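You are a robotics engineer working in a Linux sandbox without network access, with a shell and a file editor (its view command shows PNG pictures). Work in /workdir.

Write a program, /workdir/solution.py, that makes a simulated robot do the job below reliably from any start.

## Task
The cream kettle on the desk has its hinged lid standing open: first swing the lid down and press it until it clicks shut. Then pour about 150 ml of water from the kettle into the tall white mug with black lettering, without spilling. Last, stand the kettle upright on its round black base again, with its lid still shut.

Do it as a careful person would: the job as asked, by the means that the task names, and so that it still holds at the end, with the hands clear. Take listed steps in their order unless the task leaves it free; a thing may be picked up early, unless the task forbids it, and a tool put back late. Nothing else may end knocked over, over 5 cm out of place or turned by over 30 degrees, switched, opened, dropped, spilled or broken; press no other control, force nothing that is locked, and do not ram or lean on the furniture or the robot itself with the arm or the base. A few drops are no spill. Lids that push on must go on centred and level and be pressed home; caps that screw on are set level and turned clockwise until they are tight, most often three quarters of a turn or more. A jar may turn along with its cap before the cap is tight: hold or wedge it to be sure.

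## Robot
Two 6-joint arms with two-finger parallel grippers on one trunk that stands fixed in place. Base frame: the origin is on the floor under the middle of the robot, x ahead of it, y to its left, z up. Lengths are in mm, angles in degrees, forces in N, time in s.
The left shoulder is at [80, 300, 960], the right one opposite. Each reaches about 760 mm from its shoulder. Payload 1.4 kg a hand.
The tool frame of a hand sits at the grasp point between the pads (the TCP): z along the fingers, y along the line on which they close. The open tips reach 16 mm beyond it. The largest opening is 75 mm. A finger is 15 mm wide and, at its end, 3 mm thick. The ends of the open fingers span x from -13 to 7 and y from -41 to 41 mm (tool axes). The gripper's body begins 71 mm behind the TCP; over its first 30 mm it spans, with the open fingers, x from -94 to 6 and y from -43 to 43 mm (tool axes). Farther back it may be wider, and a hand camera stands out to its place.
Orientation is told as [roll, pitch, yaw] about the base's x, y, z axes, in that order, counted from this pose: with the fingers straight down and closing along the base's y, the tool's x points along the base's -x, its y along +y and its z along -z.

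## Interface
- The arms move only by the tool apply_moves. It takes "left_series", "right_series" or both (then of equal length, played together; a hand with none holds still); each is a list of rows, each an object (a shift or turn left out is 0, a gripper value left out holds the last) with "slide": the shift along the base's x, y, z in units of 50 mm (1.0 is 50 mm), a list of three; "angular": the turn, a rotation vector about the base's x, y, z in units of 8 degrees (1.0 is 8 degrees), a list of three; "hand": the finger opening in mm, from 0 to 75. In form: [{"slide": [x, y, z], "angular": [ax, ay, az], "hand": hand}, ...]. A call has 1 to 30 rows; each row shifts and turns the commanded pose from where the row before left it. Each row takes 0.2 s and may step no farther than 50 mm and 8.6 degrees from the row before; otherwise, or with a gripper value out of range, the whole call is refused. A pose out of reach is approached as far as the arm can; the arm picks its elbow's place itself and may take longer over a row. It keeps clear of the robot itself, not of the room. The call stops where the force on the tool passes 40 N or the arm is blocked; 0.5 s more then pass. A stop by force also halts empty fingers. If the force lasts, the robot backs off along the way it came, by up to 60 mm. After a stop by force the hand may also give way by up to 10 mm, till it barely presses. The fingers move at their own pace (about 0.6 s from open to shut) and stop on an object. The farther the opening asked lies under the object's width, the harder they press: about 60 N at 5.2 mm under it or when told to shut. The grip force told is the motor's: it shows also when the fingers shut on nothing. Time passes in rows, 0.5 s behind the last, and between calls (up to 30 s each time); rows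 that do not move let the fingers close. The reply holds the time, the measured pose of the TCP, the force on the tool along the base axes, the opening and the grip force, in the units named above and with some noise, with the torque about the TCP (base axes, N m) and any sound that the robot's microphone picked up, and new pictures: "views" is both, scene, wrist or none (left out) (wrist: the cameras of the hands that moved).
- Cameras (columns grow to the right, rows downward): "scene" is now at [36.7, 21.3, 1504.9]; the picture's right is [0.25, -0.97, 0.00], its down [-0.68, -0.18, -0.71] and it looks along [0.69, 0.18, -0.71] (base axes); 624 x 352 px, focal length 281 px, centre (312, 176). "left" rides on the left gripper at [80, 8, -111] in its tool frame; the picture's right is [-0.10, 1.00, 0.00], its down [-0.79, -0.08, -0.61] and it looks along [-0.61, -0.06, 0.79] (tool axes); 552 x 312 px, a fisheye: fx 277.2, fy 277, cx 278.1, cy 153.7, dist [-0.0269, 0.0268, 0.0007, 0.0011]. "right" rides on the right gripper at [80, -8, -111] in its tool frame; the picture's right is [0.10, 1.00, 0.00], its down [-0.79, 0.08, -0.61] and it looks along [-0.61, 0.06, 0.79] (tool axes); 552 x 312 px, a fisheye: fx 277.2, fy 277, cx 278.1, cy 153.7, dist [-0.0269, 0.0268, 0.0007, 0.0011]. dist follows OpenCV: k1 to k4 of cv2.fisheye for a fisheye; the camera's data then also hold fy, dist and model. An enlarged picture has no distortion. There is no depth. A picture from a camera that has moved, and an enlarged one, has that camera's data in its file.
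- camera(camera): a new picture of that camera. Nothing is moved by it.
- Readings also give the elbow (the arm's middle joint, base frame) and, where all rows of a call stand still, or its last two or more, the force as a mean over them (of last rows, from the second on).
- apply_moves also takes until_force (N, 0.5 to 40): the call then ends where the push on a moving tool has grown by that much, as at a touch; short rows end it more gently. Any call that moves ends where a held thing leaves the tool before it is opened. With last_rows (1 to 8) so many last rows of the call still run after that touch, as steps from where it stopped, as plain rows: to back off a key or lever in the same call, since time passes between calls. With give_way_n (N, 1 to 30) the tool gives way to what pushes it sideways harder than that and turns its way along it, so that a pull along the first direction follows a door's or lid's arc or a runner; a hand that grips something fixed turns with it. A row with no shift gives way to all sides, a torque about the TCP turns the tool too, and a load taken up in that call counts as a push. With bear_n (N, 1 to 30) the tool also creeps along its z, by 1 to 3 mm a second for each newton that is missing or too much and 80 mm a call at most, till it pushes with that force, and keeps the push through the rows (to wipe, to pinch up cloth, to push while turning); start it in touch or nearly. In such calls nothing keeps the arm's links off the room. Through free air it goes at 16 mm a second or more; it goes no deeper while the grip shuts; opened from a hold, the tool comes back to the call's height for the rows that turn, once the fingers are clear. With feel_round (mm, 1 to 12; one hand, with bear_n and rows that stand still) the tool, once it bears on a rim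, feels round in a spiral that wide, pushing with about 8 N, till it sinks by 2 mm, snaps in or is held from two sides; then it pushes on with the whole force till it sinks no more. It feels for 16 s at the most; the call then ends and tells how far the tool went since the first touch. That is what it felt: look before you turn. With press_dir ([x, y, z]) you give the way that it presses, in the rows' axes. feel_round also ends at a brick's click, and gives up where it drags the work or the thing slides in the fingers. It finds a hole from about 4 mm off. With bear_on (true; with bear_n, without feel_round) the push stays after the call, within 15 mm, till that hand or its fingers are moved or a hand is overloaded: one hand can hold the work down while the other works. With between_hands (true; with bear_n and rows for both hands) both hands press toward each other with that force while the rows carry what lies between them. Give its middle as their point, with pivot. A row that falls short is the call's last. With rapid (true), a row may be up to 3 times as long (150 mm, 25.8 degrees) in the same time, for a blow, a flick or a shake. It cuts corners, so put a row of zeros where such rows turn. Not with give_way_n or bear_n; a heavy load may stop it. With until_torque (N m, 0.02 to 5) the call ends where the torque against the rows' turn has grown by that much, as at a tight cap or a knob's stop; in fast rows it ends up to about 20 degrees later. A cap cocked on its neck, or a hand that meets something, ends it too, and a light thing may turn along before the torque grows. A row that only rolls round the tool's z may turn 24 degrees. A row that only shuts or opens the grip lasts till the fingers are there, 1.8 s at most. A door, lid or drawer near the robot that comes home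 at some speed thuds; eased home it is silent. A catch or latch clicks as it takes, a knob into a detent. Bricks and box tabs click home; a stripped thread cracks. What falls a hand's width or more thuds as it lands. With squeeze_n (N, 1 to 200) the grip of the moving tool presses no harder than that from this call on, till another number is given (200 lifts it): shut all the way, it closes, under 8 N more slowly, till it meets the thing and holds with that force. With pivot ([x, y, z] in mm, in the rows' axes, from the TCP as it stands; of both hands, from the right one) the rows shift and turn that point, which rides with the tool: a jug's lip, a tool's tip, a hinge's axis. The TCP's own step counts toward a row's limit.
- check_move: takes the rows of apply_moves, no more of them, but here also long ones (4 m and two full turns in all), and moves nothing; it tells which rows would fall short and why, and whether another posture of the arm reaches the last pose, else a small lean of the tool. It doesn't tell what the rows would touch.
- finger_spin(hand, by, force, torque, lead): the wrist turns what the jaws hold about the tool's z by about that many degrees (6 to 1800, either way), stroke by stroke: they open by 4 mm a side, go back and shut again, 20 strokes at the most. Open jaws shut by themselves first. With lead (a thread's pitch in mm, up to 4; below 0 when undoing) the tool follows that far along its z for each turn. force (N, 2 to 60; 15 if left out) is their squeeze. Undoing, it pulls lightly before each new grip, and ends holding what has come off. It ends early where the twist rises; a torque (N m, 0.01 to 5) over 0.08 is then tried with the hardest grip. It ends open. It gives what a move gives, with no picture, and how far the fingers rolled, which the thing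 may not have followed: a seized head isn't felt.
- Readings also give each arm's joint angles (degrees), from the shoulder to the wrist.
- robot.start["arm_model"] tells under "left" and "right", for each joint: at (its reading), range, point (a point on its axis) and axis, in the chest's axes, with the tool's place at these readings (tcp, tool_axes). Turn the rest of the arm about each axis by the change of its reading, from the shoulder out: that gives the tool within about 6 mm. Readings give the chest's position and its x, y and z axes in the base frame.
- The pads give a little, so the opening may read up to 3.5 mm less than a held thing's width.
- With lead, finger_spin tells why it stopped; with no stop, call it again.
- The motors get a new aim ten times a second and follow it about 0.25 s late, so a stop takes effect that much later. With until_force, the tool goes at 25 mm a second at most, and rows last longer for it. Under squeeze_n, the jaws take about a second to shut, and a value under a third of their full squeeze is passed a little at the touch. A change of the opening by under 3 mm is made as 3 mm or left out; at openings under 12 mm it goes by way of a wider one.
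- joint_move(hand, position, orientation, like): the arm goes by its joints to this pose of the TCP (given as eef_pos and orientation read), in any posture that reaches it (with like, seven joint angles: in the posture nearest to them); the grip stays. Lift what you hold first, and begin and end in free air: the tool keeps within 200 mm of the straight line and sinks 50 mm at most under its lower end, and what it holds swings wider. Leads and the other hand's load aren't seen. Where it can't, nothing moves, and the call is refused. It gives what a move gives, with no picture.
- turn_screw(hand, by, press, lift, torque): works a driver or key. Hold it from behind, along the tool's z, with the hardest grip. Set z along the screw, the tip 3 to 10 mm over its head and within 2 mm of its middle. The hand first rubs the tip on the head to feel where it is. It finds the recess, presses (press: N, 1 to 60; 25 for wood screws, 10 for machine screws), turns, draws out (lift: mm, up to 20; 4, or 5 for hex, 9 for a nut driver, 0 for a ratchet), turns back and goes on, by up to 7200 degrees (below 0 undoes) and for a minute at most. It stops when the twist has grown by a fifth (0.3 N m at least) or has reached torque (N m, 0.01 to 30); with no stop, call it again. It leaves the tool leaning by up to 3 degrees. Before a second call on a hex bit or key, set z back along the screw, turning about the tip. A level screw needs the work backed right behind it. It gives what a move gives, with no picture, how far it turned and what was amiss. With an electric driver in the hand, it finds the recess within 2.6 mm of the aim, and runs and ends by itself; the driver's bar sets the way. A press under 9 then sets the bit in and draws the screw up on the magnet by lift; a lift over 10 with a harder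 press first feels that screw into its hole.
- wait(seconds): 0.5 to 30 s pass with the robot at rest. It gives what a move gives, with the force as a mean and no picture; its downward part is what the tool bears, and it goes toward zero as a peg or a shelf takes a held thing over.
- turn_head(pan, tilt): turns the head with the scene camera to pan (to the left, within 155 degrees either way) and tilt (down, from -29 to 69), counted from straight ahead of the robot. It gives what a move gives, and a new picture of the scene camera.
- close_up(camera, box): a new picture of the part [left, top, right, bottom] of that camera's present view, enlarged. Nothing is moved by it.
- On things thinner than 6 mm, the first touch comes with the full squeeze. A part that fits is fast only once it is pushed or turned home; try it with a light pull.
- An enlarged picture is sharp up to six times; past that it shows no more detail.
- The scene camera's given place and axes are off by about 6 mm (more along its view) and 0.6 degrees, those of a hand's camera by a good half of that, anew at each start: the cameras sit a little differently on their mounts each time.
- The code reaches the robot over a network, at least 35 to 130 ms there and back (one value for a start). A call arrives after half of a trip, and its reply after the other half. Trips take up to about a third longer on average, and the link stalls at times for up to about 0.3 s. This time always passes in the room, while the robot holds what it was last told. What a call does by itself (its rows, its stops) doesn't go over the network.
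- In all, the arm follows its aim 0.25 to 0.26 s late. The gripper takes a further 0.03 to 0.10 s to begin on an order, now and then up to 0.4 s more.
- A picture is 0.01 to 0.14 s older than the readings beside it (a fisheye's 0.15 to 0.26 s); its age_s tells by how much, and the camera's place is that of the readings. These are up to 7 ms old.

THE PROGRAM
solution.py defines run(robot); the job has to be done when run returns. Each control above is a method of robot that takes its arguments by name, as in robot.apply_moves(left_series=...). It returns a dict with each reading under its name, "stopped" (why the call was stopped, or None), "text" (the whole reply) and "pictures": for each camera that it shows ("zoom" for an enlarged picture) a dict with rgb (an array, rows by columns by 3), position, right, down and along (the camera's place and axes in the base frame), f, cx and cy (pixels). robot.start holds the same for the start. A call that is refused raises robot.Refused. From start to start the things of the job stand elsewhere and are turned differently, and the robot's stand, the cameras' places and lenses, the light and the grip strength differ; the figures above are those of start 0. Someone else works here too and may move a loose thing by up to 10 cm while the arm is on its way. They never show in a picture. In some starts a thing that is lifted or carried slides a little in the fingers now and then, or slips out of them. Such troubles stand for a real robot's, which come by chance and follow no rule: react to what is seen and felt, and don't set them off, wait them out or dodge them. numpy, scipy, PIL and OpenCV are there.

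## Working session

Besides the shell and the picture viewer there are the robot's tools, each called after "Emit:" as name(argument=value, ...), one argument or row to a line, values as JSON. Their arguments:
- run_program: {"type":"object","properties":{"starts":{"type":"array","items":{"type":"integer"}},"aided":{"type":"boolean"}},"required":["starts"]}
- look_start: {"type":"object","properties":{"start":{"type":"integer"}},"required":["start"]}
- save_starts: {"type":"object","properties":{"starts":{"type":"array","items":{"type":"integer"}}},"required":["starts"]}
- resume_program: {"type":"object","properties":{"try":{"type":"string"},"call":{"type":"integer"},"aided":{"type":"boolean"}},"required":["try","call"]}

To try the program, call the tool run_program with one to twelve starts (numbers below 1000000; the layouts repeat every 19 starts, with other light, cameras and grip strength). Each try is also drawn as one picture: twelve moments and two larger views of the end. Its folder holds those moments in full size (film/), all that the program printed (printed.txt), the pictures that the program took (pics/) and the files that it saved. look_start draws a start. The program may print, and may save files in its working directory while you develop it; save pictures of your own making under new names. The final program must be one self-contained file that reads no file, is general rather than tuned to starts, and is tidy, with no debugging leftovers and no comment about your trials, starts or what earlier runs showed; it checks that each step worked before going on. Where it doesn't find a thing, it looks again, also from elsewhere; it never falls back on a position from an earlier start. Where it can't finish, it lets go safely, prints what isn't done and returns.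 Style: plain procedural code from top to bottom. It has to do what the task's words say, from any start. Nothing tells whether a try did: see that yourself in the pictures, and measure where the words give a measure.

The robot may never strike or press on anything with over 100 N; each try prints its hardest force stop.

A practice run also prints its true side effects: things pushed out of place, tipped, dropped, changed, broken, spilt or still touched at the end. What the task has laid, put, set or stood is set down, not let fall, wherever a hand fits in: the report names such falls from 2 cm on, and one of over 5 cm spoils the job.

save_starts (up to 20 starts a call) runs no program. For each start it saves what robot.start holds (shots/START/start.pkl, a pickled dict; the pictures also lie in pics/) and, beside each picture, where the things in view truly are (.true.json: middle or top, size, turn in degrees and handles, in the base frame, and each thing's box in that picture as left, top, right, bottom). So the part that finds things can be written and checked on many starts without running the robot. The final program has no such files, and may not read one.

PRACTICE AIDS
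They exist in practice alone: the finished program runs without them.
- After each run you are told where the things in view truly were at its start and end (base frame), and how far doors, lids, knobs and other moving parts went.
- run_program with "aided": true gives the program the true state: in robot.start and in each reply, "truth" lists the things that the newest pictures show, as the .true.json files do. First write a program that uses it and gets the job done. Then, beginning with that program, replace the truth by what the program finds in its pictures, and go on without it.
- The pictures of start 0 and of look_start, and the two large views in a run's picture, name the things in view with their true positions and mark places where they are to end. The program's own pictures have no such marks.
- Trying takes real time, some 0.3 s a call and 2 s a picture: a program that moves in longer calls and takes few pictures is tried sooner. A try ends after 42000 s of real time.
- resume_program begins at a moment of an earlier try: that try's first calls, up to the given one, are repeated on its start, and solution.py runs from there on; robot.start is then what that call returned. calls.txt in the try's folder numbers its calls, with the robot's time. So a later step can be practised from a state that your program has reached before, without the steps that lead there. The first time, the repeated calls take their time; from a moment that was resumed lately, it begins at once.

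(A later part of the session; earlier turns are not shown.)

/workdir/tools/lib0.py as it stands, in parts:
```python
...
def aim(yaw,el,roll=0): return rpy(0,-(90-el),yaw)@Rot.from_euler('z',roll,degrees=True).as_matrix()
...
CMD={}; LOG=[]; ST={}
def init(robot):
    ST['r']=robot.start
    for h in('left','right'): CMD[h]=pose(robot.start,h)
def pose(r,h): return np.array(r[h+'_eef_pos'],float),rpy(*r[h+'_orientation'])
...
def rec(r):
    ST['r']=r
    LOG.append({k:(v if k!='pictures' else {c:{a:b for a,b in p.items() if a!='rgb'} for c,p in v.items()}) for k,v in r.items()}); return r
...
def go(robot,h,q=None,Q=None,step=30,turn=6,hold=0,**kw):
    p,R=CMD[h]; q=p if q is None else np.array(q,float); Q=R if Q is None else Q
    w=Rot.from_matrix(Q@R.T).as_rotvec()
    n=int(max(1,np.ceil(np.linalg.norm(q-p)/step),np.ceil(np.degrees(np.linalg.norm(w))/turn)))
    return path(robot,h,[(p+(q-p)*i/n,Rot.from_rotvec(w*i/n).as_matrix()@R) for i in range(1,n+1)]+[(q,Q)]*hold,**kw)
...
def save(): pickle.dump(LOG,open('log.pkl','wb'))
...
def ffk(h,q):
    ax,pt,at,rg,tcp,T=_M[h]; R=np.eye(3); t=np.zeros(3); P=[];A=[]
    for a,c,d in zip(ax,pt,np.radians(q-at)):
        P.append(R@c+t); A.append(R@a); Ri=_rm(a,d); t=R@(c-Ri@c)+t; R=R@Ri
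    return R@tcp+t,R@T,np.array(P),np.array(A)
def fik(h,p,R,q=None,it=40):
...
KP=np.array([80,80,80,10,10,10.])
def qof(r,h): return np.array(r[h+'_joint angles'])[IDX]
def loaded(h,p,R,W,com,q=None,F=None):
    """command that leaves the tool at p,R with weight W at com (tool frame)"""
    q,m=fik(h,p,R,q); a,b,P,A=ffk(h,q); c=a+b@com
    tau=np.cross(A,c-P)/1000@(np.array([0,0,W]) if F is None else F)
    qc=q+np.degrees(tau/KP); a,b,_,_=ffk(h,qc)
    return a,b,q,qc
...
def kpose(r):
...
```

View /workdir/start0/pics/000_scene.png

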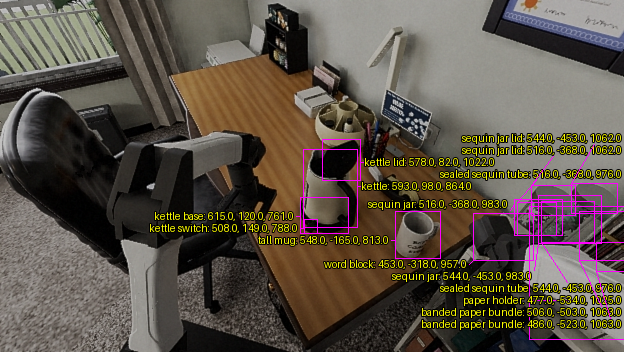

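```bash
cd /workdir && cat exp6.py && for n in 010 011 012 013 014; do echo "== $n"; cat runs/${n}_start0/printed.txt | cut -c1-330 | head -30; done
```

```text
def run(robot):
    init(robot); h='left'
    p,R=CMD[h]; q=qof(robot.start,h)
    com=R.T@(np.array([620,117,850.])-p)
    P=[]
    for i in range(1,26):
        W=min(18,i*2); dz=max(0,i-8)*12
        a,b,q,qc=loaded(h,p+UP*dz,R,W,com,q); P.append((a,b))
    print(q,qc-q,a-p-UP*dz)
    r=path(robot,h,P+[P[-1]]*4); kp(r)
    for i in range(2):
        r=rec(robot.wait(seconds=3)); show(r,'left','wait'); kp(r)
    for i in range(3):
        r=go(robot,h,None,rot(FW,-3)@CMD[h][1],turn=1,hold=3,tag='pitch'); kp(r)
    r=go(robot,h,CMD[h][0]+UP*20,step=5,hold=3,tag='up'); kp(r)
    save()
== 010
[ 25.1  43.3 118.  -63.   68.7  -0.8]
[ 24.7  -1.5 194.8]
#1  t=57.2 l p=[542.5  10.  866. ] dp=[0. 0. 0.] dR=[0. 0. 0.] F=[-4.4, 0.9, -1.5] T=[-0.84, 0.11, 0.06] o=20.4 g=60.2 q=[ 25  43   0 118 -63  70  -1] stopped in row 11 (left hand): the arm was blocked; the commanded pose is now the measured one ['stops so far: 2', 'stopped in row 11 (left hand): the arm was blocked; the command
        lid=-0.0 piv=[579.0, 75.0, 966.0] ax=[0.75, -0.66, -0.01] | K c=[598.0, 98.0, 865.0] yaw=-132.0 tilt=1 h=[536.0, 28.0, 880.0]
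[-2.98, 1.59, -11.57] [ 0.   0.  -0.4 -0.2  0.9  0.1]
#2 wait t=58.8 l p=[542.5   9.9 865.9] dp=[ 0.  -0.1 -0.1] dR=[-0.  -0.1  0.1] F=[-0.9, 0.1, -1.5] T=[-0.81, 0.24, 0.11] o=20.3 g=60.2 q=[ 25  43   0 118 -63  70  -1]  ['stops so far: 2']
        lid=-0.0 piv=[579.0, 75.0, 966.0] ax=[0.75, -0.66, -0.01] | K c=[598.0, 98.0, 865.0] yaw=-132.0 tilt=1 h=[536.0, 28.0, 880.0]
[-1.38, 0.34, -1.22]
#3 wait t=60.4 l p=[542.4   9.9 865.8] dp=[-0.1 -0.1 -0.2] dR=[-0.  -0.1  0.1] F=[-2.0, 1.5, -1.6] T=[-0.72, 0.27, 0.1] o=20.3 g=59.9 q=[ 25  43   0 118 -63  70  -1]  ['stops so far: 2']
        lid=-0.0 piv=[579.0, 75.0, 965.0] ax=[0.75, -0.66, -0.01] | K c=[598.0, 98.0, 865.0] yaw=-132.0 tilt=1 h=[536.0, 28.0, 880.0]
[-1.51, 0.42, -1.35]
        lid=-0.0 piv=[579.0, 75.0, 965.0] ax=[0.75, -0.66, -0.01] | K c=[598.0, 98.0, 865.0] yaw=-132.0 tilt=1 h=[536.0, 28.0, 880.0]
== 011
       foot=[574.3 140.9 798.7] yaw,tilt,roll=[46.1  5.1 14.5] inhand=[105.4 134.8 -12. ] [ -1.9 174.8  -1.4] meanF=None
#1 hover t=70.2 l p=[535.9   9.4 882.8] dp=[0. 0. 0.] dR=[0. 0. 0.] F=[-4.5, 1.3, -4.9] T=[-0.62, -0.16, -0.08] o=20.0 g=60.2 q=[ 25  37   0 116 -50  69   1] stopped in row 11 (left hand): the arm was blocked; the commanded pose is now the measured one ['stops so far: 3', 'stopped in row 11 (left hand): the arm was blocked; the 
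       foot=[602.7 123.3 775.8] yaw,tilt,roll=[45.4  3.1  7.1] inhand=[ 98.1 138.2 -12.7] [ -4.3 174.1  -2. ] meanF=[-5.39, 2.64, -8.8]
#2 hover t=72.4 l p=[531.7  12.9 883.5] dp=[ -4.9   1.4 -35.7] dR=[ 2.1  5.3 -0. ] F=[1.1, -1.5, -6.9] T=[-0.64, 0.19, 0.08] o=19.9 g=59.7 q=[ 25  37   0 119 -54  69   1]  ['stops so far: 3']
       foot=[601.  124.3 773.9] yaw,tilt,roll=[45.1  3.   5.1] inhand=[101.7 136.8 -12.3] [ -3.2 174.   -1.8] meanF=[2.12, -1.32, -7.7]
#3 hover t=75.1 l p=[530.4  13.2 880.7] dp=[0. 0. 0.] dR=[0. 0. 0.] F=[-1.5, -0.6, -1.8] T=[-0.3, -0.38, 0.22] o=19.9 g=59.8 q=[ 25  37   0 119 -54  68   2] stopped in row 8 (left hand): the arm was blocked; the commanded pose is now the measured one ['stops so far: 4', 'stopped in row 8 (left hand): the arm was blocked; the com
       foot=[600.9 124.3 773.6] yaw,tilt,roll=[44.9  3.3  5. ] inhand=[ 97.1 138.6 -11.2] [ -4.  173.6  -1.3] meanF=[0.44, -0.96, -12.9]
#4 down t=77.1 l p=[530.3  12.5 877.8] dp=[-0.1 -0.7  7.1] dR=[ 0.  -0.8 -0.1] F=[-3.2, 1.0, 1.4] T=[-0.25, -0.32, 0.18] o=19.9 g=59.9 q=[ 25  38   0 119 -56  68   1]  ['stops so far: 4']
       foot=[603.1 123.8 772.2] yaw,tilt,roll=[44.4  2.7  4.6] inhand=[ 96.7 139.2 -11.2] [ -4.1 173.8  -0.9] meanF=[-2.72, 0.96, 1.88]
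#5 down t=79.1 l p=[532.6  12.8 874.2] dp=[ 2.2 -0.4 13.5] dR=[-0.1 -2.3 -0.2] F=[-4.3, 0.5, 1.4] T=[-0.16, -0.4, 0.27] o=19.8 g=59.9 q=[ 25  39   0 119 -58  68   1]  ['stops so far: 4']
       foot=[608.3 123.4 770.8] yaw,tilt,roll=[44.7  1.4  3.2] inhand=[ 96.1 138.9 -10.8] [ -4.5 173.5  -1.4] meanF=[-4.05, 1.53, 2.7]
#6 down t=81.1 l p=[534.6  12.2 870.2] dp=[ 4.2 -1.  19.5] dR=[-0.4 -3.9 -0.3] F=[-6.0, 1.4, 3.2] T=[-0.23, -0.51, 0.32] o=19.8 g=60.0 q=[ 25  41   0 119 -61  68   0]  ['stops so far: 4']
       foot=[613.8 123.1 768.8] yaw,tilt,roll=[44.8  0.2  1.9] inhand=[ 95.7 139.9 -11.4] [ -4.8 173.5  -1.8] meanF=[-6.05, 2.3, 3.1]
#7 down t=83.1 l p=[537.1  11.3 867.7] dp=[ 6.7 -1.9 27. ] dR=[-1.1 -5.2 -0.3] F=[-6.3, 1.3, 2.7] T=[-0.28, -0.55, 0.3] o=19.8 g=60.1 q=[ 25  43   0 119 -64  69   0]  ['stops so far: 4']
       foot=[617.9 120.6 766.6] yaw,tilt,roll=[44.6 -0.   0.7] inhand=[ 95.9 139.2 -11.7] [ -4.6 173.7  -1.6] meanF=[-6.41, 1.95, 4.21]
#8 down t=85.0 l p=[538.3  10.1 866.9] dp=[ 7.9 -3.1 36.2] dR=[-1.8 -5.7 -0.1] F=[-5.9, 2.5, 7.5] T=[0.33, 0.17, 0.3] o=19.9 g=60.1 q=[ 25  44   0 119 -66  69   1]  ['stops so far: 4']
       foot=[620.1 119.2 766.3] yaw,tilt,roll=[44.8 -0.2 -0.1] inhand=[ 94.9 139.9 -12.1] [ -5.1 173.8  -1.7] meanF=[-5.29, 1.88, 7.88]
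#9 down t=87.0 l p=[541.1   8.2 866.8] dp=[10.7 -5.  46.1] dR=[-3.1 -6.8 -0.1] F=[-7.9, 3.4, 10.0] T=[0.32, 0.24, 0.45] o=19.9 g=59.5 q=[ 25  45   0 118 -69  68   2]  ['stops so far: 4']
       foot=[621.7 118.3 766. ] yaw,tilt,roll=[45.6 -0.  -0.1] inhand=[ 94.5 139.9 -16.8] [ -4.9 175.5  -3. ] meanF=[-8.18, 3.27, 9.92]
#10 down t=89.0 l p=[542.6   6.1 867.2] dp=[12.2 -7.1 56.5] dR=[-4.3 -8.1 -0.3] F=[-7.4, 2.8, 10.4] T=[0.23, 0.34, 0.44] o=19.9 g=59.6 q=[ 25  46   0 118 -71  68   2]  ['stops so far: 4']
       foot=[621.6 118.2 766. ] yaw,tilt,roll=[46.9  0.  -0.1] inhand=[ 94.7 139.8 -23. ] [ -4.8 177.1  -5.6] meanF=[-7.82, 3.12, 10.92]
#11 wait t=92.6 l p=[542.7   6.  867.2] dp=[12.3 -7.2 56.5] dR=[-4.3 -8.1 -0.4] F=[-6.6, 2.8, 10.8] T=[0.24, 0.34, 0.4] o=19.9 g=60.3 q=[ 25  47   0 118 -71  68   2]  ['stops so far: 4']
       foot=[622.  117.6 766. ] yaw,tilt,roll=[46.7  0.1 -0.1] inhand=[ 94.7 139.7 -22.7] [ -4.7 177.1  -5.4] meanF=[-7.53, 2.94, 10.34]
#12 up t=94.4 l p=[542.6   6.  868.2] dp=[12.2 -7.2 45.5] dR=[-3.3 -7.1 -0.4] F=[-1.3, -0.3, 5.5] T=[0.27, 0.31, 0.17] o=19.9 g=60.4 q=[ 25  46   0 118 -72  68   2]  ['stops so far: 4']
       foot=[622.  117.6 766. ] yaw,tilt,roll=[46.7  0.1 -0.1] inhand=[ 95.8 139.7 -22.8] [ -4.7 177.2  -5.4] meanF=[-0.4, -0.15, 5.01]
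#13 up t=96.2 l p=[542.3   6.2 869.4] dp=[11.9 -7.  34.7] dR=[-2.4 -6.2 -0.2] F=[5.6, -3.5, 1.1] T=[0.21, 0.36, -0.31] o=19.9 g=59.7 q=[ 25  46   0 118 -72  68   2]  ['stops so far: 4']
       foot=[621.4 118.6 766.1] yaw,tilt,roll=[46.8 -0.1 -0.1] inhand=[ 96.7 140.1 -23.5] [ -5.  177.4  -5.4] meanF=[5.77, -2.7, 0.92]
#14 up t=98.0 l p=[539.1   7.6 869.9] dp=[ 8.7 -5.6 23.2] dR=[-1.4 -5.  -0.3] F=[5.3, -3.0, -2.4] T=[-0.11, -0.19, -0.17] o=19.9 g=59.9 q=[ 25  46   0 119 -72  68   2]  ['stops so far: 4']
       foot=[618.2 119.6 766.1] yaw,tilt,roll=[46.6 -0.1  0. ] inhand=[ 97.  140.1 -23.4] [ -5.1 177.4  -5.2] meanF=[5.52, -3.02, -3.31]
#15 up t=99.7 l p=[535.6   9.8 870.2] dp=[ 5.2 -3.4 11.5] dR=[-0.1 -3.8 -0.5] F=[4.0, -2.2, -3.6] T=[-0.07, -0.31, -0.09] o=19.9 g=59.9 q=[ 25  45   0 120 -72  68   2]  ['stops so far: 4']
== 012
       foot=[571.4 146.8 805.9] yaw,tilt,roll=[49.7  3.6 15.1] inhand=[105.1 134.6 -21.8] [ 4.1  1.2 -4.7]
#1 up t=69.6 l p=[503.7  22.8 900.9] dp=[0. 0. 0.] dR=[0. 0. 0.] F=[-0.09, -0.36, -16.91] T=[-0.48, 0.24, 0.19] o=19.9 g=60.2 q=[ 25  26   0 114 -22  69   2] stopped in row 8 (left hand): the arm was blocked; t 
       foot=[544.5 146.6 794.9] yaw,tilt,roll=[47.1  9.1 21.1] inhand=[ 95.  137.9 -13.4] [ 5.6  2.7 -1.3]
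#2 up t=71.8 l p=[501.3  24.5 905.1] dp=[ -2.4   1.7 -30.8] dR=[ 1.8  1.9 -0.5] F=[1.77, -0.77, -12.71] T=[-0.92, 0.02, -0.09] o=19.8 g=59.7 q=[ 25  25   0 112 -16  69   2]  
       foot=[541.  148.2 797.4] yaw,tilt,roll=[45.8 10.3 23.1] inhand=[ 97.4 137.5  -8.6] [6.  2.2 0.3]
#3 up t=74.5 l p=[488.3  28.7 910.9] dp=[0. 0. 0.] dR=[0. 0. 0.] F=[-0.22, -0.32, -14.8] T=[-0.25, -0.21, 0.03] o=19.8 g=59.8 q=[ 25  23   0 109  -5  68   3] stopped in row 8 (left hand): the arm was blocked; t 
       foot=[526.1 147.4 803. ] yaw,tilt,roll=[42.1 15.2 26.3] inhand=[ 90.  138.1   2.4] [7.2 3.  5.7]
#4 up t=76.7 l p=[479.5  32.3 915.4] dp=[ -8.8   3.6 -30.5] dR=[ 1.9  3.8 -0.3] F=[1.59, -0.85, -9.14] T=[-0.67, -0.17, -0.21] o=19.6 g=59.9 q=[ 25  23   0 106   3  68   2]  
       foot=[511.7 153.2 807.2] yaw,tilt,roll=[42.4 17.3 30.4] inhand=[ 90.7 138.3   4.6] [6.9 2.8 6.4]
#5 pitch t=78.9 l p=[477.4  36.4 916.2] dp=[-10.9   7.7 -29.7] dR=[3.2 5.5 0.8] F=[4.81, -2.21, -3.5] T=[-0.05, 0.07, 0.11] o=19.6 g=59.9 q=[ 25  21   0 110  -3  68   4]  
       foot=[509.9 154.1 804.9] yaw,tilt,roll=[42.7 17.3 27.7] inhand=[ 91.  137.8   4. ] [6.7 2.9 6.4]
#6 pitch t=81.3 l p=[477.6  36.9 916.3] dp=[-10.7   8.2 -29.6] dR=[3.2 6.  1.4] F=[2.73, -2.27, -1.94] T=[0.16, 0.1, 0.31] o=19.6 g=60.0 q=[ 24  20   0 116 -13  67   6]  
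       foot=[511.5 151.8 801.2] yaw,tilt,roll=[43.6 16.6 23.9] inhand=[ 92.3 138.2  -0.8] [6.1 2.9 4.7]
#7 pitch t=83.7 l p=[478.3  37.2 916.3] dp=[-10.    8.5 -29.6] dR=[3.1 6.2 1.6] F=[0.33, -1.41, -1.93] T=[0.06, 0.06, 0.4] o=19.6 g=59.9 q=[ 24  20   0 121 -22  66   7]  
       foot=[516.5 148.  797.4] yaw,tilt,roll=[44.  16.2 19.1] inhand=[ 92.9 138.7  -4.2] [6.3 2.7 3.3]
#8 pitch t=85.8 l p=[476.9  37.9 915.9] dp=[-11.4   9.2 -30. ] dR=[3.4 6.6 1.9] F=[-1.33, 0.07, -1.13] T=[-0.01, 0.06, 0.36] o=19.6 g=60.2 q=[ 24  20   0 125 -32  66   9]  
       foot=[519.5 145.  793.6] yaw,tilt,roll=[43.8 15.8 15.2] inhand=[ 93.7 139.3  -6.9] [5.7 2.6 2.7]
#9 pitch t=88.2 l p=[480.   36.2 915.3] dp=[ -8.3   7.5 -30.6] dR=[3.4 6.6 1.5] F=[-0.1, -0.7, -0.55] T=[0.17, 0.17, 0.32] o=19.6 g=60.1 q=[ 23  22   0 128 -42  64  10]  
       foot=[530.7 136.3 789. ] yaw,tilt,roll=[42.2 15.5 10.1] inhand=[ 94.5 139.9  -7.4] [5.6 2.7 2.5]
#10 wait t=93.8 l p=[480.   36.2 915.3] dp=[ -8.3   7.5 -30.6] dR=[3.4 6.5 1.4] F=[-0.88, -0.58, -1.09] T=[0.22, 0.17, 0.28] o=19.6 g=59.8 q=[ 23  22   0 128 -43  64  10]  
       foot=[531.  136.2 789. ] yaw,tilt,roll=[42.1 15.5 10. ] inhand=[ 94.5 139.9  -7.5] [5.6 2.6 2.6]
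#11 down t=95.6 l p=[481.3  33.6 911.3] dp=[ -7.    4.9 -19.6] dR=[2.4 4.2 0.7] F=[-1.05, -0.49, 0.46] T=[0.37, 0.16, 0.22] o=19.5 g=59.7 q=[ 23  24   0 129 -48  64  10]  
       foot=[537.6 132.5 786.4] yaw,tilt,roll=[41.6 14.2  7.8] inhand=[ 93.9 140.1  -9.7] [5.6 2.7 1.8]
#12 down t=97.4 l p=[485.1  31.3 906.6] dp=[-3.2  2.6 -9.3] dR=[1.8 1.9 0.4] F=[-1.24, -0.7, 1.18] T=[0.27, -0.01, 0.22] o=19.6 g=59.9 q=[ 23  26   0 130 -53  64  10]  
       foot=[545.6 130.1 783.9] yaw,tilt,roll=[41.3 12.7  6.4] inhand=[ 93.5 140.  -11.6] [5.2 2.7 1.4]
#13 down t=99.2 l p=[487.4  28.8 900.9] dp=[-0.9  0.1  0. ] dR=[ 1.7 -0.7 -0.1] F=[-0.47, -0.49, 2.49] T=[0.48, -0.04, 0.14] o=19.6 g=59.7 q=[ 23  29   0 130 -58  63   9]  
       foot=[554.6 127.5 780.8] yaw,tilt,roll=[40.7 10.4  4.8] inhand=[ 93.4 140.7 -12.1] [5.  3.2 0.9]
..........................................................................................................................................................................................................................................................................................................................................
== 013
[ 25.1  16.3 103.6 -21.6  68.8  -0.8] [  0.   -7.3  -6.3 -25.6   1.1 -13.3] [-14.   20.2 226.6]
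#1  t=60.8 l p=[532.9  16.2 994.8] dp=[0. 0. 0.] dR=[0. 0. 0.] F=[0.88, -0.27, -16.62] T=[-1.44, 0.43, -0.01] o=20.3 g=60.3 q=[ 25  20   0 105 -16  70  -1] stopped in row 29 (left hand): the arm was blocked;  
       foot=[591.8 132.8 887. ] yaw,tilt,roll=[47.   4.4 11.6] inhand=[101.7 135.2  -8.1] [ 6.8  1.3 -1.8]
#2 wait t=64.4 l p=[528.4  17.9 981.7] dp=[ -4.5   1.7 -13.1] dR=[ 0.9  1.7 -0.1] F=[1.73, -0.81, -11.6] T=[-1.11, 0.88, 0.09] o=20.3 g=59.7 q=[ 25  21   0 106 -16  70  -1]  
       foot=[585.2 135.8 874.6] yaw,tilt,roll=[47.2  4.9 13.1] inhand=[100.8 135.6  -7.6] [ 7.1  1.2 -1.9]
#3 wait t=68.0 l p=[528.5  17.9 981.9] dp=[ -4.4   1.7 -12.9] dR=[ 0.9  1.7 -0.2] F=[1.62, -0.9, -11.72] T=[-1.13, 0.84, 0.07] o=20.3 g=60.0 q=[ 25  21   0 106 -16  70  -1]  
       foot=[585.2 136.1 874.8] yaw,tilt,roll=[47.2  4.8 13.2] inhand=[101.  135.6  -8.1] [ 7.1  1.3 -2.1]
#4 pitch t=70.2 l p=[494.1  24.9 910.8] dp=[0. 0. 0.] dR=[0. 0. 0.] F=[2.65, -1.21, -9.25] T=[-0.69, 0.29, 0.09] o=20.4 g=59.5 q=[ 25  24   0 110 -10  68   5] stopped in row 6 (left hand): the arm was blocked; t 
       foot=[526.1 144.7 801.2] yaw,tilt,roll=[48.3 13.8 24.9] inhand=[ 92.5 137.1  -5.7] [ 7.5  2.1 -0.5]
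#5 pitch t=72.5 l p=[493.9  24.  905.5] dp=[0. 0. 0.] dR=[0. 0. 0.] F=[1.77, -1.13, -6.9] T=[0.01, -0.23, 0.16] o=20.2 g=59.7 q=[ 25  24   0 113 -16  68   5] stopped in row 6 (left hand): the arm was blocked; t 
       foot=[537.8 137.7 796.1] yaw,tilt,roll=[45.  13.5 20.6] inhand=[ 86.9 138.9   0.2] [8.5 3.  1.9]
#6 pitch t=74.5 l p=[492.5  23.  902.8] dp=[-1.4 -1.  -2.7] dR=[ 1.1  0.1 -0.1] F=[0.62, -2.0, 0.66] T=[0.25, -0.19, 0.32] o=20.2 g=59.9 q=[ 25  24   0 116 -21  68   5]  
       foot=[539.  137.  793.9] yaw,tilt,roll=[45.3 12.1 18.7] inhand=[ 87.  139.4  -2.7] [8.5 3.3 0.9]
#7 up t=76.5 l p=[490.5  24.3 904.9] dp=[ -3.4   0.3 -20.6] dR=[ 1.5  0.9 -0.1] F=[0.75, -1.58, -7.23] T=[-0.35, -0.4, -0.12] o=20.2 g=60.5 q=[ 25  24   0 115 -19  68   5]  
       foot=[536.1 138.4 794.7] yaw,tilt,roll=[45.  12.6 19.5] inhand=[ 88.1 139.6  -1.4] [8.3 3.3 1.4]
== 014
       foot=[585.2 135.8 874.6] yaw,tilt,roll=[47.2  4.9 13.1] inhand=[100.8 135.5  -7.3] [ 7.1  1.2 -1.9]
    [ 25.   20.8 106.3 -15.8  69.6  -0.7] [1.7, -1.1, -10.7] [-1.08, 0.86, 0.08] [-18.7, -68.9, -26.8]
#1 still t=65.7 l p=[489.5  27.1 912.8] dp=[0. 0. 0.] dR=[0. 0. 0.] F=[1.82, -0.51, -11.51] T=[-0.78, 0.54, 0.07] o=20.3 g=60.0 q=[ 25  24   0 108  -5  68   4] stopped in row 1 (left hand): the arm was blocked; t 
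       foot=[525.4 142.  802.4] yaw,tilt,roll=[44.3 15.6 25.2] inhand=[ 90.3 136.    4.6] [8.4 2.4 4. ]
    [ 25.2  23.5 108.3  -5.4  68.3   3.5] [0.0, -0.2, -7.7] [-0.78, 0.54, 0.07] [-26.0, -52.1, -19.8]
#2 still t=67.0 l p=[486.5  26.3 910.1] dp=[0. 0. 0.] dR=[0. 0. 0.] F=[0.39, -0.49, -6.2] T=[-0.05, -0.13, 0.11] o=20.2 g=60.2 q=[ 25  24   0 108  -5  68   4] stopped in row 1 (left hand): the arm was blocked; t 
       foot=[525.8 141.5 802.1] yaw,tilt,roll=[43.6 15.6 25.2] inhand=[ 85.5 138.5   4.6] [8.8 3.2 4.2]
    [ 25.3  23.7 108.5  -5.2  67.9   3.9] [-1.3, 0.4, -0.2] [-0.05, -0.13, 0.11] [-26.6, -51.4, -19.6]
#3 still t=68.1 l p=[486.6  26.3 910.1] dp=[0.1 0.  0. ] dR=[ 0.1 -0.   0.1] F=[-0.55, -0.34, -0.78] T=[-0.19, -0.17, 0.09] o=20.2 g=60.0 q=[ 25  24   0 108  -5  68   4]  
       foot=[525.8 141.5 802.1] yaw,tilt,roll=[43.6 15.6 25.2] inhand=[ 85.5 138.4   4.8] [8.8 3.2 4.3]
    [ 25.3  23.7 108.5  -5.2  68.    3.8] [-0.5, -1.2, -0.7] [-0.19, -0.17, 0.09] [-26.5, -51.4, -19.6]
#4 still t=69.9 l p=[486.6  26.3 910.1] dp=[0.1 0.  0. ] dR=[ 0.1 -0.   0.1] F=[-0.38, -0.04, -0.86] T=[-0.22, -0.14, 0.08] o=20.2 g=60.0 q=[ 25  24   0 108  -5  68   4]  
       foot=[526.2 141.6 802.1] yaw,tilt,roll=[43.5 15.5 25.2] inhand=[ 85.3 138.7   5. ] [8.8 3.3 4.3]
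    [ 25.3  23.7 108.5  -5.2  68.    3.8] [-1.0, -0.1, -1.2] [-0.22, -0.14, 0.08] [-26.5, -51.4, -19.6]
#5 up t=71.5 l p=[486.3  26.7 910.6] dp=[-0.2  0.4 -9.5] dR=[ 0.3  0.  -0.1] F=[-0.71, -0.01, -5.91] T=[-0.59, -0.31, -0.13] o=20.2 g=59.7 q=[ 25  24   0 108  -5  68   4]  
       foot=[525.9 141.8 802. ] yaw,tilt,roll=[43.4 15.7 25.4] inhand=[ 86.1 138.5   5.7] [8.8 3.  4.4]
    [ 25.3  23.6 108.3  -4.7  67.9   3.5] [-0.6, -0.2, -5.7] [-0.59, -0.31, -0.13] [-26.2, -51.3, -20.0]
```

```bash
cd /workdir && cat runs/013_start0/calls.txt | tail -12 | cut -c1-400; ls runs/013_start0 runs/013_start0/pics; python3 -c "
import pickle
L=pickle.load(open('runs/013_start0/log.pkl','rb'))
for r in L[:2]: print(r['text']); print('--')
"
```

```text
31 48.2 s turn_head
32 49.4 s apply_moves
33 52.0 s apply_moves
34 53.8 s apply_moves
35 53.9 s close_up
36 60.8 s apply_moves
37 64.4 s wait
38 68.0 s wait
39 70.2 s apply_moves
40 72.5 s apply_moves
41 74.5 s apply_moves
42 76.5 s apply_moves
runs/013_start0:
calls.txt
film
film.png
log.pkl
pics
printed.txt
solution.py

runs/013_start0/pics:
049_zoom.json
049_zoom.png
time_s: 60.8
left_eef_pos: [532.9, 16.2, 994.8]
left_orientation: [-18.8, -70.8, -26.6]
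left_wrist_force: [2.1, -2.2, -12.8]
left_mean force: [0.88, -0.27, -16.62]
left_wrist_torque: [-1.44, 0.43, -0.01]
left_opening: 20.3
left_grasp_force: 60.3
left_joint angles: [25.0, 20.5, 0.0, 105.3, -16.4, 69.7, -0.6]
left_elbow: [162.2, 253.1, 1207.0]
right_eef_pos: [296.5, -246.1, 883.9]
right_orientation: [-0.5, 0.5, 0.3]
right_wrist_force: [0.1, 0.4, 0.5]
right_mean force: [0.06, -0.25, -0.13]
right_wrist_torque: [0.0, -0.03, 0.01]
right_opening: 75.0
right_grasp_force: 0.0
right_joint angles: [11.1, 7.8, 0.0, 118.8, 54.0, 90.3, 10.9]
right_elbow: [115.0, -288.9, 1222.0]
left joints allow a turn about the tool's z of: [110.0, -120.0]
chest position: [0.3, -0.1, 960.0]
chest axes: [[1.0, 0.0, -0.0004], [0.0, 1.0, 0.0], [0.0004, 0.0, 1.0]]
head pan, tilt: [0.0, 48.0]
stops so far: 2
stopped in row 29 (left hand): the arm was blocked; the commanded pose is now the measured one
--
time_s: 64.4
left_eef_pos: [528.4, 17.9, 981.7]
left_orientation: [-18.7, -68.9, -26.8]
left_wrist_force: [1.0, -1.1, -11.3]
left_mean force: [1.73, -0.81, -11.6]
left_wrist_torque: [-1.11, 0.88, 0.09]
left_opening: 20.3
left_grasp_force: 59.7
left_joint angles: [25.0, 20.8, 0.0, 106.3, -15.8, 69.6, -0.7]
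left_elbow: [163.0, 252.0, 1207.2]
right_eef_pos: [296.5, -246.1, 883.9]
right_orientation: [-0.5, 0.5, 0.3]
right_wrist_force: [0.4, 0.1, 0.3]
right_mean force: [-0.22, -0.08, 0.16]
right_wrist_torque: [-0.01, 0.01, -0.01]
right_opening: 75.0
right_grasp_force: 0.0
right_joint angles: [11.1, 7.8, 0.0, 118.8, 54.0, 90.3, 10.9]
right_elbow: [115.0, -288.9, 1222.0]
chest position: [0.2, -0.1, 960.0]
chest axes: [[1.0, 0.0, -0.0002], [0.0, 1.0, 0.0], [0.0002, 0.0, 1.0]]
head pan, tilt: [0.0, 48.0]
stops so far: 2
--
```

```bash
cd /workdir && cat >> tools/lib0.py <<'EOF'
def sag(r,h='left'):
    """joint aim minus joint reading, as the motors' wrench tells it"""
    q=qof(r,h); a,b,P,A=ffk(h,q); F=np.array(r[h+'_wrist_force']); T=np.array(r[h+'_wrist_torque'])
    return -np.degrees((np.cross(A,a-P)/1000@F+A@T)/KP)
def brief(r,tag='',h='left'):
    t,Rk=kpose(r); e=Rot.from_matrix(Rk).as_euler('ZYX',degrees=True); q=qof(r,h)
    qc,_=fik(h,*CMD[h],q)
    print(f"#{len(LOG)} {tag} t={r['time_s']} q={q} cmd-q={qc-q} aim-q={sag(r,h)} F={r[h+'_wrist_force'][2]} mF={r.get(h+'_mean force',[0,0,0])[2]} foot={t} ypr={e} {(r['stopped'] or '')[:44]}")
def rows_of(p,R,poses):
    rows=[]
    for q,Q in poses:
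        rows.append({'slide':((q-p)/50).tolist(),'angular':(np.degrees(Rot.from_matrix(Q@R.T).as_rotvec())/8).tolist()}); p,R=q,Q
    return rows
def play(robot,h,poses,tag='',**kw):
    r=rec(robot.apply_moves(**{h+'_series':rows_of(*CMD[h],poses)},**kw)); CMD[h]=poses[-1]
    brief(r,tag,h)
    if r['stopped'] or 'out of reach' in r['text']: CMD[h]=pose(r,h)
    return r
EOF
cat > exp8.py <<'EOF'
def run(robot):
    init(robot); h='left'
    p,R=CMD[h]; q=qof(robot.start,h); CMD[h]=(p+np.array([7.4,6.3,-1.3]),R)
    com=R.T@(np.array([620,117,850.])-p)
    P=[]
    for i in range(1,19):
        W=min(16,i*2); dz=max(0,i-8)*12
        a,b,q,qc=loaded(h,p+UP*dz,R,W,com,q); P.append((a,b))
    r=play(robot,h,P+[P[-1]]*12,'lift')
    r=rec(robot.wait(seconds=1)); brief(r,'wait')
    for W,n in((11,1),(11,6),(9,1),(8,1),(8,6)):
        pm,Rm=pose(r,h)
        a,b,_,_=loaded(h,pm,Rm,W,com,qof(r,h))
        print('   step',np.linalg.norm(a-CMD[h][0]).round(),np.degrees(Rot.from_matrix(b@CMD[h][1].T).magnitude()).round(1))
        r=play(robot,h,[(a,b)]*n,f'W={W} n={n}',rapid=True)
    save()
EOF
cat tools/lib0.py exp8.py > solution.py
```

```text
(no output)
```

Emit:
resume_program(
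  try="006_start0",
  call=35,
  aided=true,
)

```text
start 0: the program ran to its end; ended at 71 s after 7 calls; force stops 0; side effects: kettle is still touched; picture: runs/015_start0/film.png
truly, at the start (base frame, mm): kettle lid middle [578.0, 82.0, 1022.0], turned to 81.7 degrees (shut 0.0, open 82.0); kettle middle [593.0, 98.0, 864.0], turned -135.0 degrees; tall mug middle [548.0, -165.0, 813.0], turned -65.0 degrees; word block middle [453.0, -318.0, 957.0], turned -135.0 degrees; kettle switch middle [508.0, 149.0, 788.0], turned to 0.0 degrees (shut 0.0, open 14.0); sequin jar middle [516.0, -368.0, 983.0], turned -135.0 degrees; sealed sequin tube middle [516.0, -368.0, 976.0], turned -135.0 degrees; kettle base middle [615.0, 120.0, 761.0], turned -135.0 degrees; sequin jar lid middle [516.0, -368.0, 1062.0], turned -135.0 degrees; sequin jar middle [544.0, -453.0, 983.0], turned -135.0 degrees; sealed sequin tube middle [544.0, -453.0, 976.0], turned -135.0 degrees; desk top right drawer middle [566.0, 125.0, 636.0], slid to 0.0 (shut 0.0, open 330.0); sequin jar lid middle [544.0, -453.0, 1062.0], turned -135.0 degrees; paper holder middle [477.0, -534.0, 1025.0], turned -135.0 degrees; banded paper bundle middle [506.0, -503.0, 1063.0], turned -135.0 degrees; banded paper bundle middle [486.0, -523.0, 1063.0], turned -135.0 degrees
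truly, at the end (base frame, mm): kettle lid middle [699.0, 56.0, 972.0], turned to -0.0 degrees (shut 0.0, open 82.0); kettle middle [667.0, 51.0, 872.0], turned -142.0 degrees; tall mug middle [548.0, -165.0, 813.0], turned -65.0 degrees; kettle base top [614.0, 124.0, 767.0], turned -16.0 degrees; kettle switch middle [582.0, 121.0, 812.0], turned to -0.0 degrees (shut 0.0, open 14.0); kettle base middle [614.0, 124.0, 762.0], turned -136.0 degrees; tape dispenser middle [728.0, -120.0, 786.0], turned -130.0 degrees; word block middle [453.0, -318.0, 957.0], turned -135.0 degrees; tape runner middle [822.0, -27.0, 766.0], turned -55.0 degrees; sequin jar middle [516.0, -368.0, 983.0], turned -135.0 degrees; sealed sequin tube middle [516.0, -368.0, 976.0], turned -135.0 degrees; gel pen middle [901.0, -7.0, 826.0], turned -134.0 degrees; sequin jar lid middle [516.0, -368.0, 1062.0], turned -135.0 degrees; gel pen middle [914.0, -28.0, 826.0], turned -136.0 degrees; gel pen middle [920.0, 24.0, 826.0], turned -136.0 degrees; pen cup middle [930.0, -4.0, 805.0], turned -135.0 degrees
truly, parts that move: kettle lid turns from 0 (shut) to 82 (open) degrees: 81.7 at the start, -0 to 81.7 on the way, -0 at the end; kettle switch turns from 0 (shut) to 14 (open) degrees: 0 at the start, 0 to 0 on the way, -0 at the end; desk top right drawer slides from 0 (shut) to 330 (open) mm: 0 at the start, 0 to 0 on the way, 0 at the end
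#1 lift t=61.0 q=[ 26.1  27.6 116.7 -31.2  70.1   0.2] cmd-q=[ -1.  -10.1  -8.  -31.2  -0.3 -12.9] aim-q=[ -0.2  -4.6  -3.1 -11.9   1.6  -6.6] F=-13.3 mF=-16.46 foot=[562.5 135.3 792. ] ypr=[46.7  6.3 15. ] stopped in row 30 (left hand): the arm was b
#2 wait t=62.5 q=[ 26.1  27.7 117.2 -31.   70.1  -0.3] cmd-q=[-0.  -0.1 -0.5 -0.3 -0.   0.5] aim-q=[ -0.1  -4.2  -2.9 -12.6   1.1  -6.9] F=-11.2 mF=-11.44 foot=[559.2 138.  787.7] ypr=[46.8  6.  15.9] 
   step 112.0 23.4
#3 W=11 n=1 t=63.8 q=[ 25.4  35.  108.7 -31.3  67.4  -2.2] cmd-q=[  0.7 -11.4   5.4 -13.1   4.6  -5.3] aim-q=[-0.1 -3.5 -2.4 -8.6  0.4 -2.7] F=-9.9 mF=0 foot=[599.6 120.2 784.2] ypr=[44.3  4.  13.9] stopped in row 1 (left hand): the arm was bl
   step 127.0 25.5
#4 W=11 n=6 t=66.1 q=[ 25.4  43.4  96.5 -29.   65.9  -4.3] cmd-q=[  0.  -12.9   8.9 -16.3   3.2  -5.2] aim-q=[ -0.6  -3.   -2.9 -10.4   4.   -4.1] F=-6.7 mF=-10.9 foot=[648.1  95.9 781.2] ypr=[41.5  2.1 11.5] stopped in row 6 (left hand): the arm was bl
   step 112.0 21.9
#5 W=9 n=1 t=67.4 q=[ 25.2  48.1  90.6 -28.5  64.7  -5.3] cmd-q=[  0.2  -8.7   3.1 -12.4   2.4  -5.2] aim-q=[-0.4 -2.1 -2.2 -8.4  3.4 -3.1] F=-4.1 mF=0 foot=[673.3  82.4 776.1] ypr=[38.8  1.4  9.6] stopped in row 1 (left hand): the arm was bl
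   step 103.0 19.9
#6 W=8 n=1 t=68.7 q=[ 25.1  49.3  89.7 -29.3  64.5  -6.7] cmd-q=[  0.1  -4.9  -1.6 -10.    1.3  -4.2] aim-q=[-0.3 -0.3 -0.3 -1.5  0.6 -0.8] F=-0.5 mF=0 foot=[681.8  82.  775.6] ypr=[37.9 -0.2  8.8] stopped in row 1 (left hand): the arm was bl
   step 105.0 20.2
#7 W=8 n=6 t=71.0 q=[ 25.1  49.3  89.7 -29.1  64.5  -6.7] cmd-q=[ -0.   -3.7  -2.5 -11.1   1.   -5.7] aim-q=[ 0.1 -0.4 -0.2 -1.1 -0.3 -0.5] F=-0.8 mF=-8.14 foot=[682.2  82.2 775.5] ypr=[37.6 -0.1  9. ] stopped in row 6 (left hand): the arm was bl
```

```bash
cd /workdir && cat > tools/blk.py <<'EOF'
import re,glob,pickle,sys,numpy as np
exec(open('/workdir/tools/lib0.py').read())
out=[]
for d in sorted(glob.glob('/workdir/runs/0*')):
    try: L=pickle.load(open(d+'/log.pkl','rb'))
    except Exception: continue
    for l in open(d+'/printed.txt'):
        m=re.match(r'#(\d+) (\S*) t=\S+ l p=\[(.*?)\] dp=\[(.*?)\] dR=\[(.*?)\]',l)
        if not m or 'stopped' in l or m[2]=='wait': continue
        r=L[int(m[1])-1]; p,R=pose(r,'left'); dp=np.array(m[4].split(),float); dR=np.array(m[5].split(),float)
        if np.linalg.norm(dp)<45 and np.linalg.norm(dR)<8: continue
        q=qof(r,'left'); qc,_=fik('left',p-dp,Rot.from_rotvec(np.radians(-dR)).as_matrix()@R,q)
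        print(d[-10:-7],m[1],m[2],np.linalg.norm(dp).round(),np.linalg.norm(dR).round(1),qc-q,sag(r))
EOF
python3 tools/blk.py
```

```text
006 8 lift 61.0 9.6 [-0.4 -3.9 -1.3 -3.6  1.2 -1.7] [-0.2 -3.3 -1.8 -7.2  0.4 -0.9]
006 9 lift 80.0 12.9 [-0.4 -4.4 -2.4 -5.1  1.2 -2.3] [-0.2 -3.8 -2.5 -9.8  0.8 -1.8]
007 2 W6 67.0 14.1 [-0.  -2.3 -1.5 -8.4  0.2 -4.1] [-0.4 -1.1 -1.8 -6.1  2.1 -5.9]
011 9 down 48.0 7.5 [ 0.   3.3 -0.1  4.3  0.1  0.1] [-0.2  3.   0.6  7.8  0.9 -0.9]
011 10 down 58.0 9.2 [-0.   3.8 -0.2  5.6  0.4 -0.4] [-0.3  3.2  0.8  8.6  1.  -1.6]
011 12 up 48.0 7.8 [-0.1  2.5  0.8  4.6  0.3 -0. ] [-0.3  1.8  0.9  4.5  0.2 -0.6]
```

```bash
cd /workdir && cat > exp9.py <<'EOF'
def run(robot):
    init(robot); h='right'
    def errs(r,tag):
        p,R=pose(r,h); q=qof(r,h); qc,_=fik(h,*CMD[h],q)
        print(tag,np.linalg.norm(p-CMD[h][0]).round(),np.degrees(Rot.from_matrix(R@CMD[h][1].T).magnitude()).round(1),qc-q,r[h+'_wrist_force'][2],(r['stopped'] or '')[30:60])
    for el,Fs in ((90,range(14,40,3)),(50,range(6,24,2))):
        R=aim(39,el); p=np.array([400,-40,769.])
        go(robot,h,np.array([380,-60,880.]),R,hand=0)
        r=go(robot,h,p+UP*10,R); 
        r=go(robot,h,p-UP*25,R,until_force=3,step=5)
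        p,R=pose(r,h); q=qof(r,h); F0=0
        for F in Fs:
            P=[loaded(h,p,R,-f,np.array([0,0,16.]),q)[:2] for f in np.linspace(F0,F,9)[1:]]; F0=F
            r=rec(robot.apply_moves(right_series=rows_of(*CMD[h],P))); CMD[h]=P[-1]
            errs(r,f'el{el} F{F}')
            if r['stopped']: CMD[h]=pose(r,h); break
        go(robot,h,p+UP*100,R)
EOF
cat tools/lib0.py exp9.py > solution.py
```

```text
(no output)
```

Emit:
run_program(
  starts=[0],
  aided=true,
)

```text
start 0: the program ran to its end; ended at 54 s after 26 calls; force stops 0; side effects: none; picture: runs/016_start0/film.png
truly, at the start (base frame, mm): kettle lid middle [578.0, 82.0, 1022.0], turned to 81.7 degrees (shut 0.0, open 82.0); kettle middle [593.0, 98.0, 864.0], turned -135.0 degrees; tall mug middle [548.0, -165.0, 813.0], turned -65.0 degrees; word block middle [453.0, -318.0, 957.0], turned -135.0 degrees; kettle switch middle [508.0, 149.0, 788.0], turned to 0.0 degrees (shut 0.0, open 14.0); sequin jar middle [516.0, -368.0, 983.0], turned -135.0 degrees; sealed sequin tube middle [516.0, -368.0, 976.0], turned -135.0 degrees; kettle base middle [615.0, 120.0, 761.0], turned -135.0 degrees; sequin jar lid middle [516.0, -368.0, 1062.0], turned -135.0 degrees; sequin jar middle [544.0, -453.0, 983.0], turned -135.0 degrees; sealed sequin tube middle [544.0, -453.0, 976.0], turned -135.0 degrees; desk top right drawer middle [566.0, 125.0, 636.0], slid to 0.0 (shut 0.0, open 330.0); sequin jar lid middle [544.0, -453.0, 1062.0], turned -135.0 degrees; paper holder middle [477.0, -534.0, 1025.0], turned -135.0 degrees; banded paper bundle middle [506.0, -503.0, 1063.0], turned -135.0 degrees; banded paper bundle middle [486.0, -523.0, 1063.0], turned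 -135.0 degrees
truly, at the end (base frame, mm): kettle lid middle [578.0, 82.0, 1022.0], turned to 81.7 degrees (shut 0.0, open 82.0); kettle middle [593.0, 98.0, 864.0], turned -135.0 degrees; tall mug middle [548.0, -165.0, 813.0], turned -65.0 degrees; kettle switch middle [508.0, 149.0, 788.0], turned to 0.0 degrees (shut 0.0, open 14.0); kettle base middle [615.0, 120.0, 761.0], turned -135.0 degrees; word block middle [453.0, -318.0, 957.0], turned -135.0 degrees; desk top right drawer middle [566.0, 125.0, 636.0], slid to 0.0 (shut 0.0, open 330.0); tape dispenser middle [728.0, -120.0, 786.0], turned -130.0 degrees; sequin jar middle [516.0, -368.0, 983.0], turned -135.0 degrees; sealed sequin tube middle [516.0, -368.0, 976.0], turned -135.0 degrees; sequin jar lid middle [516.0, -368.0, 1062.0], turned -135.0 degrees; tape runner middle [822.0, -27.0, 766.0], turned -55.0 degrees
truly, parts that move: kettle lid turns from 0 (shut) to 82 (open) degrees: 81.7 at the start, 81.7 to 81.7 on the way, 81.7 at the end; kettle switch turns from 0 (shut) to 14 (open) degrees: 0 at the start, 0 to 0 on the way, 0 at the end; desk top right drawer slides from 0 (shut) to 330 (open) mm: 0 at the start, 0 to 0 on the way, 0 at the end; desk bottom right drawer slides from 0 (shut) to 330 (open) mm: 0 at the start, 0 to 0 on the way, 0 at the end
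#1  t=2.0 r p=[379.3 -60.5 881.9] dp=[-0.7 -0.5  1.9] dR=[ 0.3 -0.2 -0.3] F=[-6.2, -4.5, -1.2] T=[0.02, -0.06, 0.02] o=0.0 g=40.5 q=[37 41  0 72 67 90 -2]  
#2  t=3.4 r p=[398.7 -42.1 781.6] dp=[-1.3 -2.1  2.6] dR=[-0.   0.2 -0.2] F=[-4.7, -4.0, 1.2] T=[0.0, 0.05, -0.01] o=0.0 g=41.1 q=[37 55  0 70 55 90 -1]  
#3  t=4.4 r p=[399.4 -41.8 778.1] dp=[0. 0. 0.] dR=[0. 0. 0.] F=[-1.3, -0.5, -1.1] T=[-0.01, 0.0, 0.0] o=0.0 g=41.2 q=[37 55  0 70 55 90 -1] stopped in row 2 (right hand): the force on the tool 
el90 F14 31.0 2.3 [-0.1  3.   1.7 -2.5 -0.3 -0. ] 11.0 
el90 F17 39.0 2.9 [-0.1  4.1  1.8 -3.  -0.3 -0. ] 12.6 
el90 F20 47.0 3.2 [-0.1  4.9  2.4 -4.  -0.3 -0. ] 16.0 
el90 F23 55.0 3.5 [-0.1  5.5  3.1 -5.1 -0.3 -0. ] 18.8 
el90 F26 64.0 4.2 [-0.2  6.6  3.1 -5.5 -0.3 -0. ] 22.5 
el90 F29 72.0 4.9 [-0.1  7.8  3.1 -5.9 -0.3 -0. ] 25.8 
el90 F32 80.0 5.2 [-0.2  8.4  3.7 -7.  -0.4 -0. ] 27.1 
el90 F35 86.0 5.1 [-0.2  8.9  4.1 -8.  -0.4 -0. ] 29.7 
el90 F38 91.0 5.1 [-0.2  9.4  4.5 -8.9 -0.6 -0.1] 31.7 
#13  t=26.1 r p=[396.1 -42.2 871.2] dp=[-3.3 -0.4 -6.9] dR=[-1.   0.7  0.3] F=[-2.5, -2.9, -3.2] T=[0.07, -0.05, 0.04] o=0.0 g=40.9 q=[38 50  0 58 73 90 -1]  
#14  t=28.2 r p=[380.5 -56.7 879.3] dp=[ 0.5  3.3 -0.7] dR=[-0.2 -0.  -0.2] F=[1.6, 1.9, -1.8] T=[0.03, -0.06, -0.03] o=0.0 g=41.1 q=[ 37  10   0 124   6  89  -2]  
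#15  t=29.6 r p=[398.8 -39.2 783.8] dp=[-1.2  0.8  4.8] dR=[-0.4  0.1 -0.2] F=[-2.0, -1.3, 1.9] T=[-0.07, 0.11, -0.01] o=0.0 g=41.2 q=[ 38  29   0 125 -14  89  -1]  
#16  t=31.2 r p=[400.6 -37.6 768.6] dp=[0. 0. 0.] dR=[0. 0. 0.] F=[1.4, 1.3, -2.0] T=[0.0, -0.01, 0.01] o=0.0 g=41.0 q=[ 38  32   0 126 -18  89  -1] stopped in row 5 (right hand): the force on the tool 
el50 F6 16.0 2.3 [-0.2  1.3  0.6  0.5 -0.2  0.3] 2.2 
el50 F8 29.0 4.9 [ 0.   1.9  0.8  2.3 -0.2  0.4] 4.1 
el50 F10 42.0 7.4 [ 0.   2.5  1.1  3.8 -0.2  0.5] 6.7 
el50 F12 55.0 10.1 [ 0.   3.2  1.1  5.8 -0.3  0.6] 7.9 
el50 F14 68.0 12.4 [-0.1  3.8  1.5  7.1 -0.3  0.7] 10.9 
el50 F16 80.0 14.4 [-0.1  4.4  2.2  7.8 -0.4  0.7] 12.7 
el50 F18 93.0 17.0 [ 0.   5.   2.3  9.6 -0.4  0.7] 14.8 
el50 F20 105.0 19.5 [ 0.   5.6  2.7 11.2 -0.5  0.8] 17.3 
el50 F22 117.0 21.6 [ 0.1  6.2  3.3 12.1 -0.6  0.7] 19.6 
#26  t=53.5 r p=[398.4 -39.3 865.7] dp=[-2.2 -1.7 -2.9] dR=[-0.3  0.8 -0.1] F=[0.6, -0.9, -1.9] T=[0.07, 0.0, -0.03] o=0.0 g=41.4 q=[ 37  16   0 119   5  89  -1]
```

```bash
cd /workdir && cat > exp10.py <<'EOF'
def run(robot):
    init(robot); h='left'
    p,R=CMD[h]; q=qof(robot.start,h); CMD[h]=(p+np.array([7.4,6.3,-1.3]),R)
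    com=R.T@(np.array([620,117,850.])-p)
    S=[(min(16,i*1.0),max(0,i-16)*4) for i in range(1,41)]
    for k in range(0,40,4):
        P=[]
        for W,dz in S[k:k+4]:
            a,b,q,qc=loaded(h,p+UP*dz,R,W,com,q); P.append((a,b))
        r=play(robot,h,P,f'W{W} dz{dz}')
        if r['stopped']: break
    save()
EOF
cat tools/lib0.py exp10.py > solution.py
```

```text
(no output)
```

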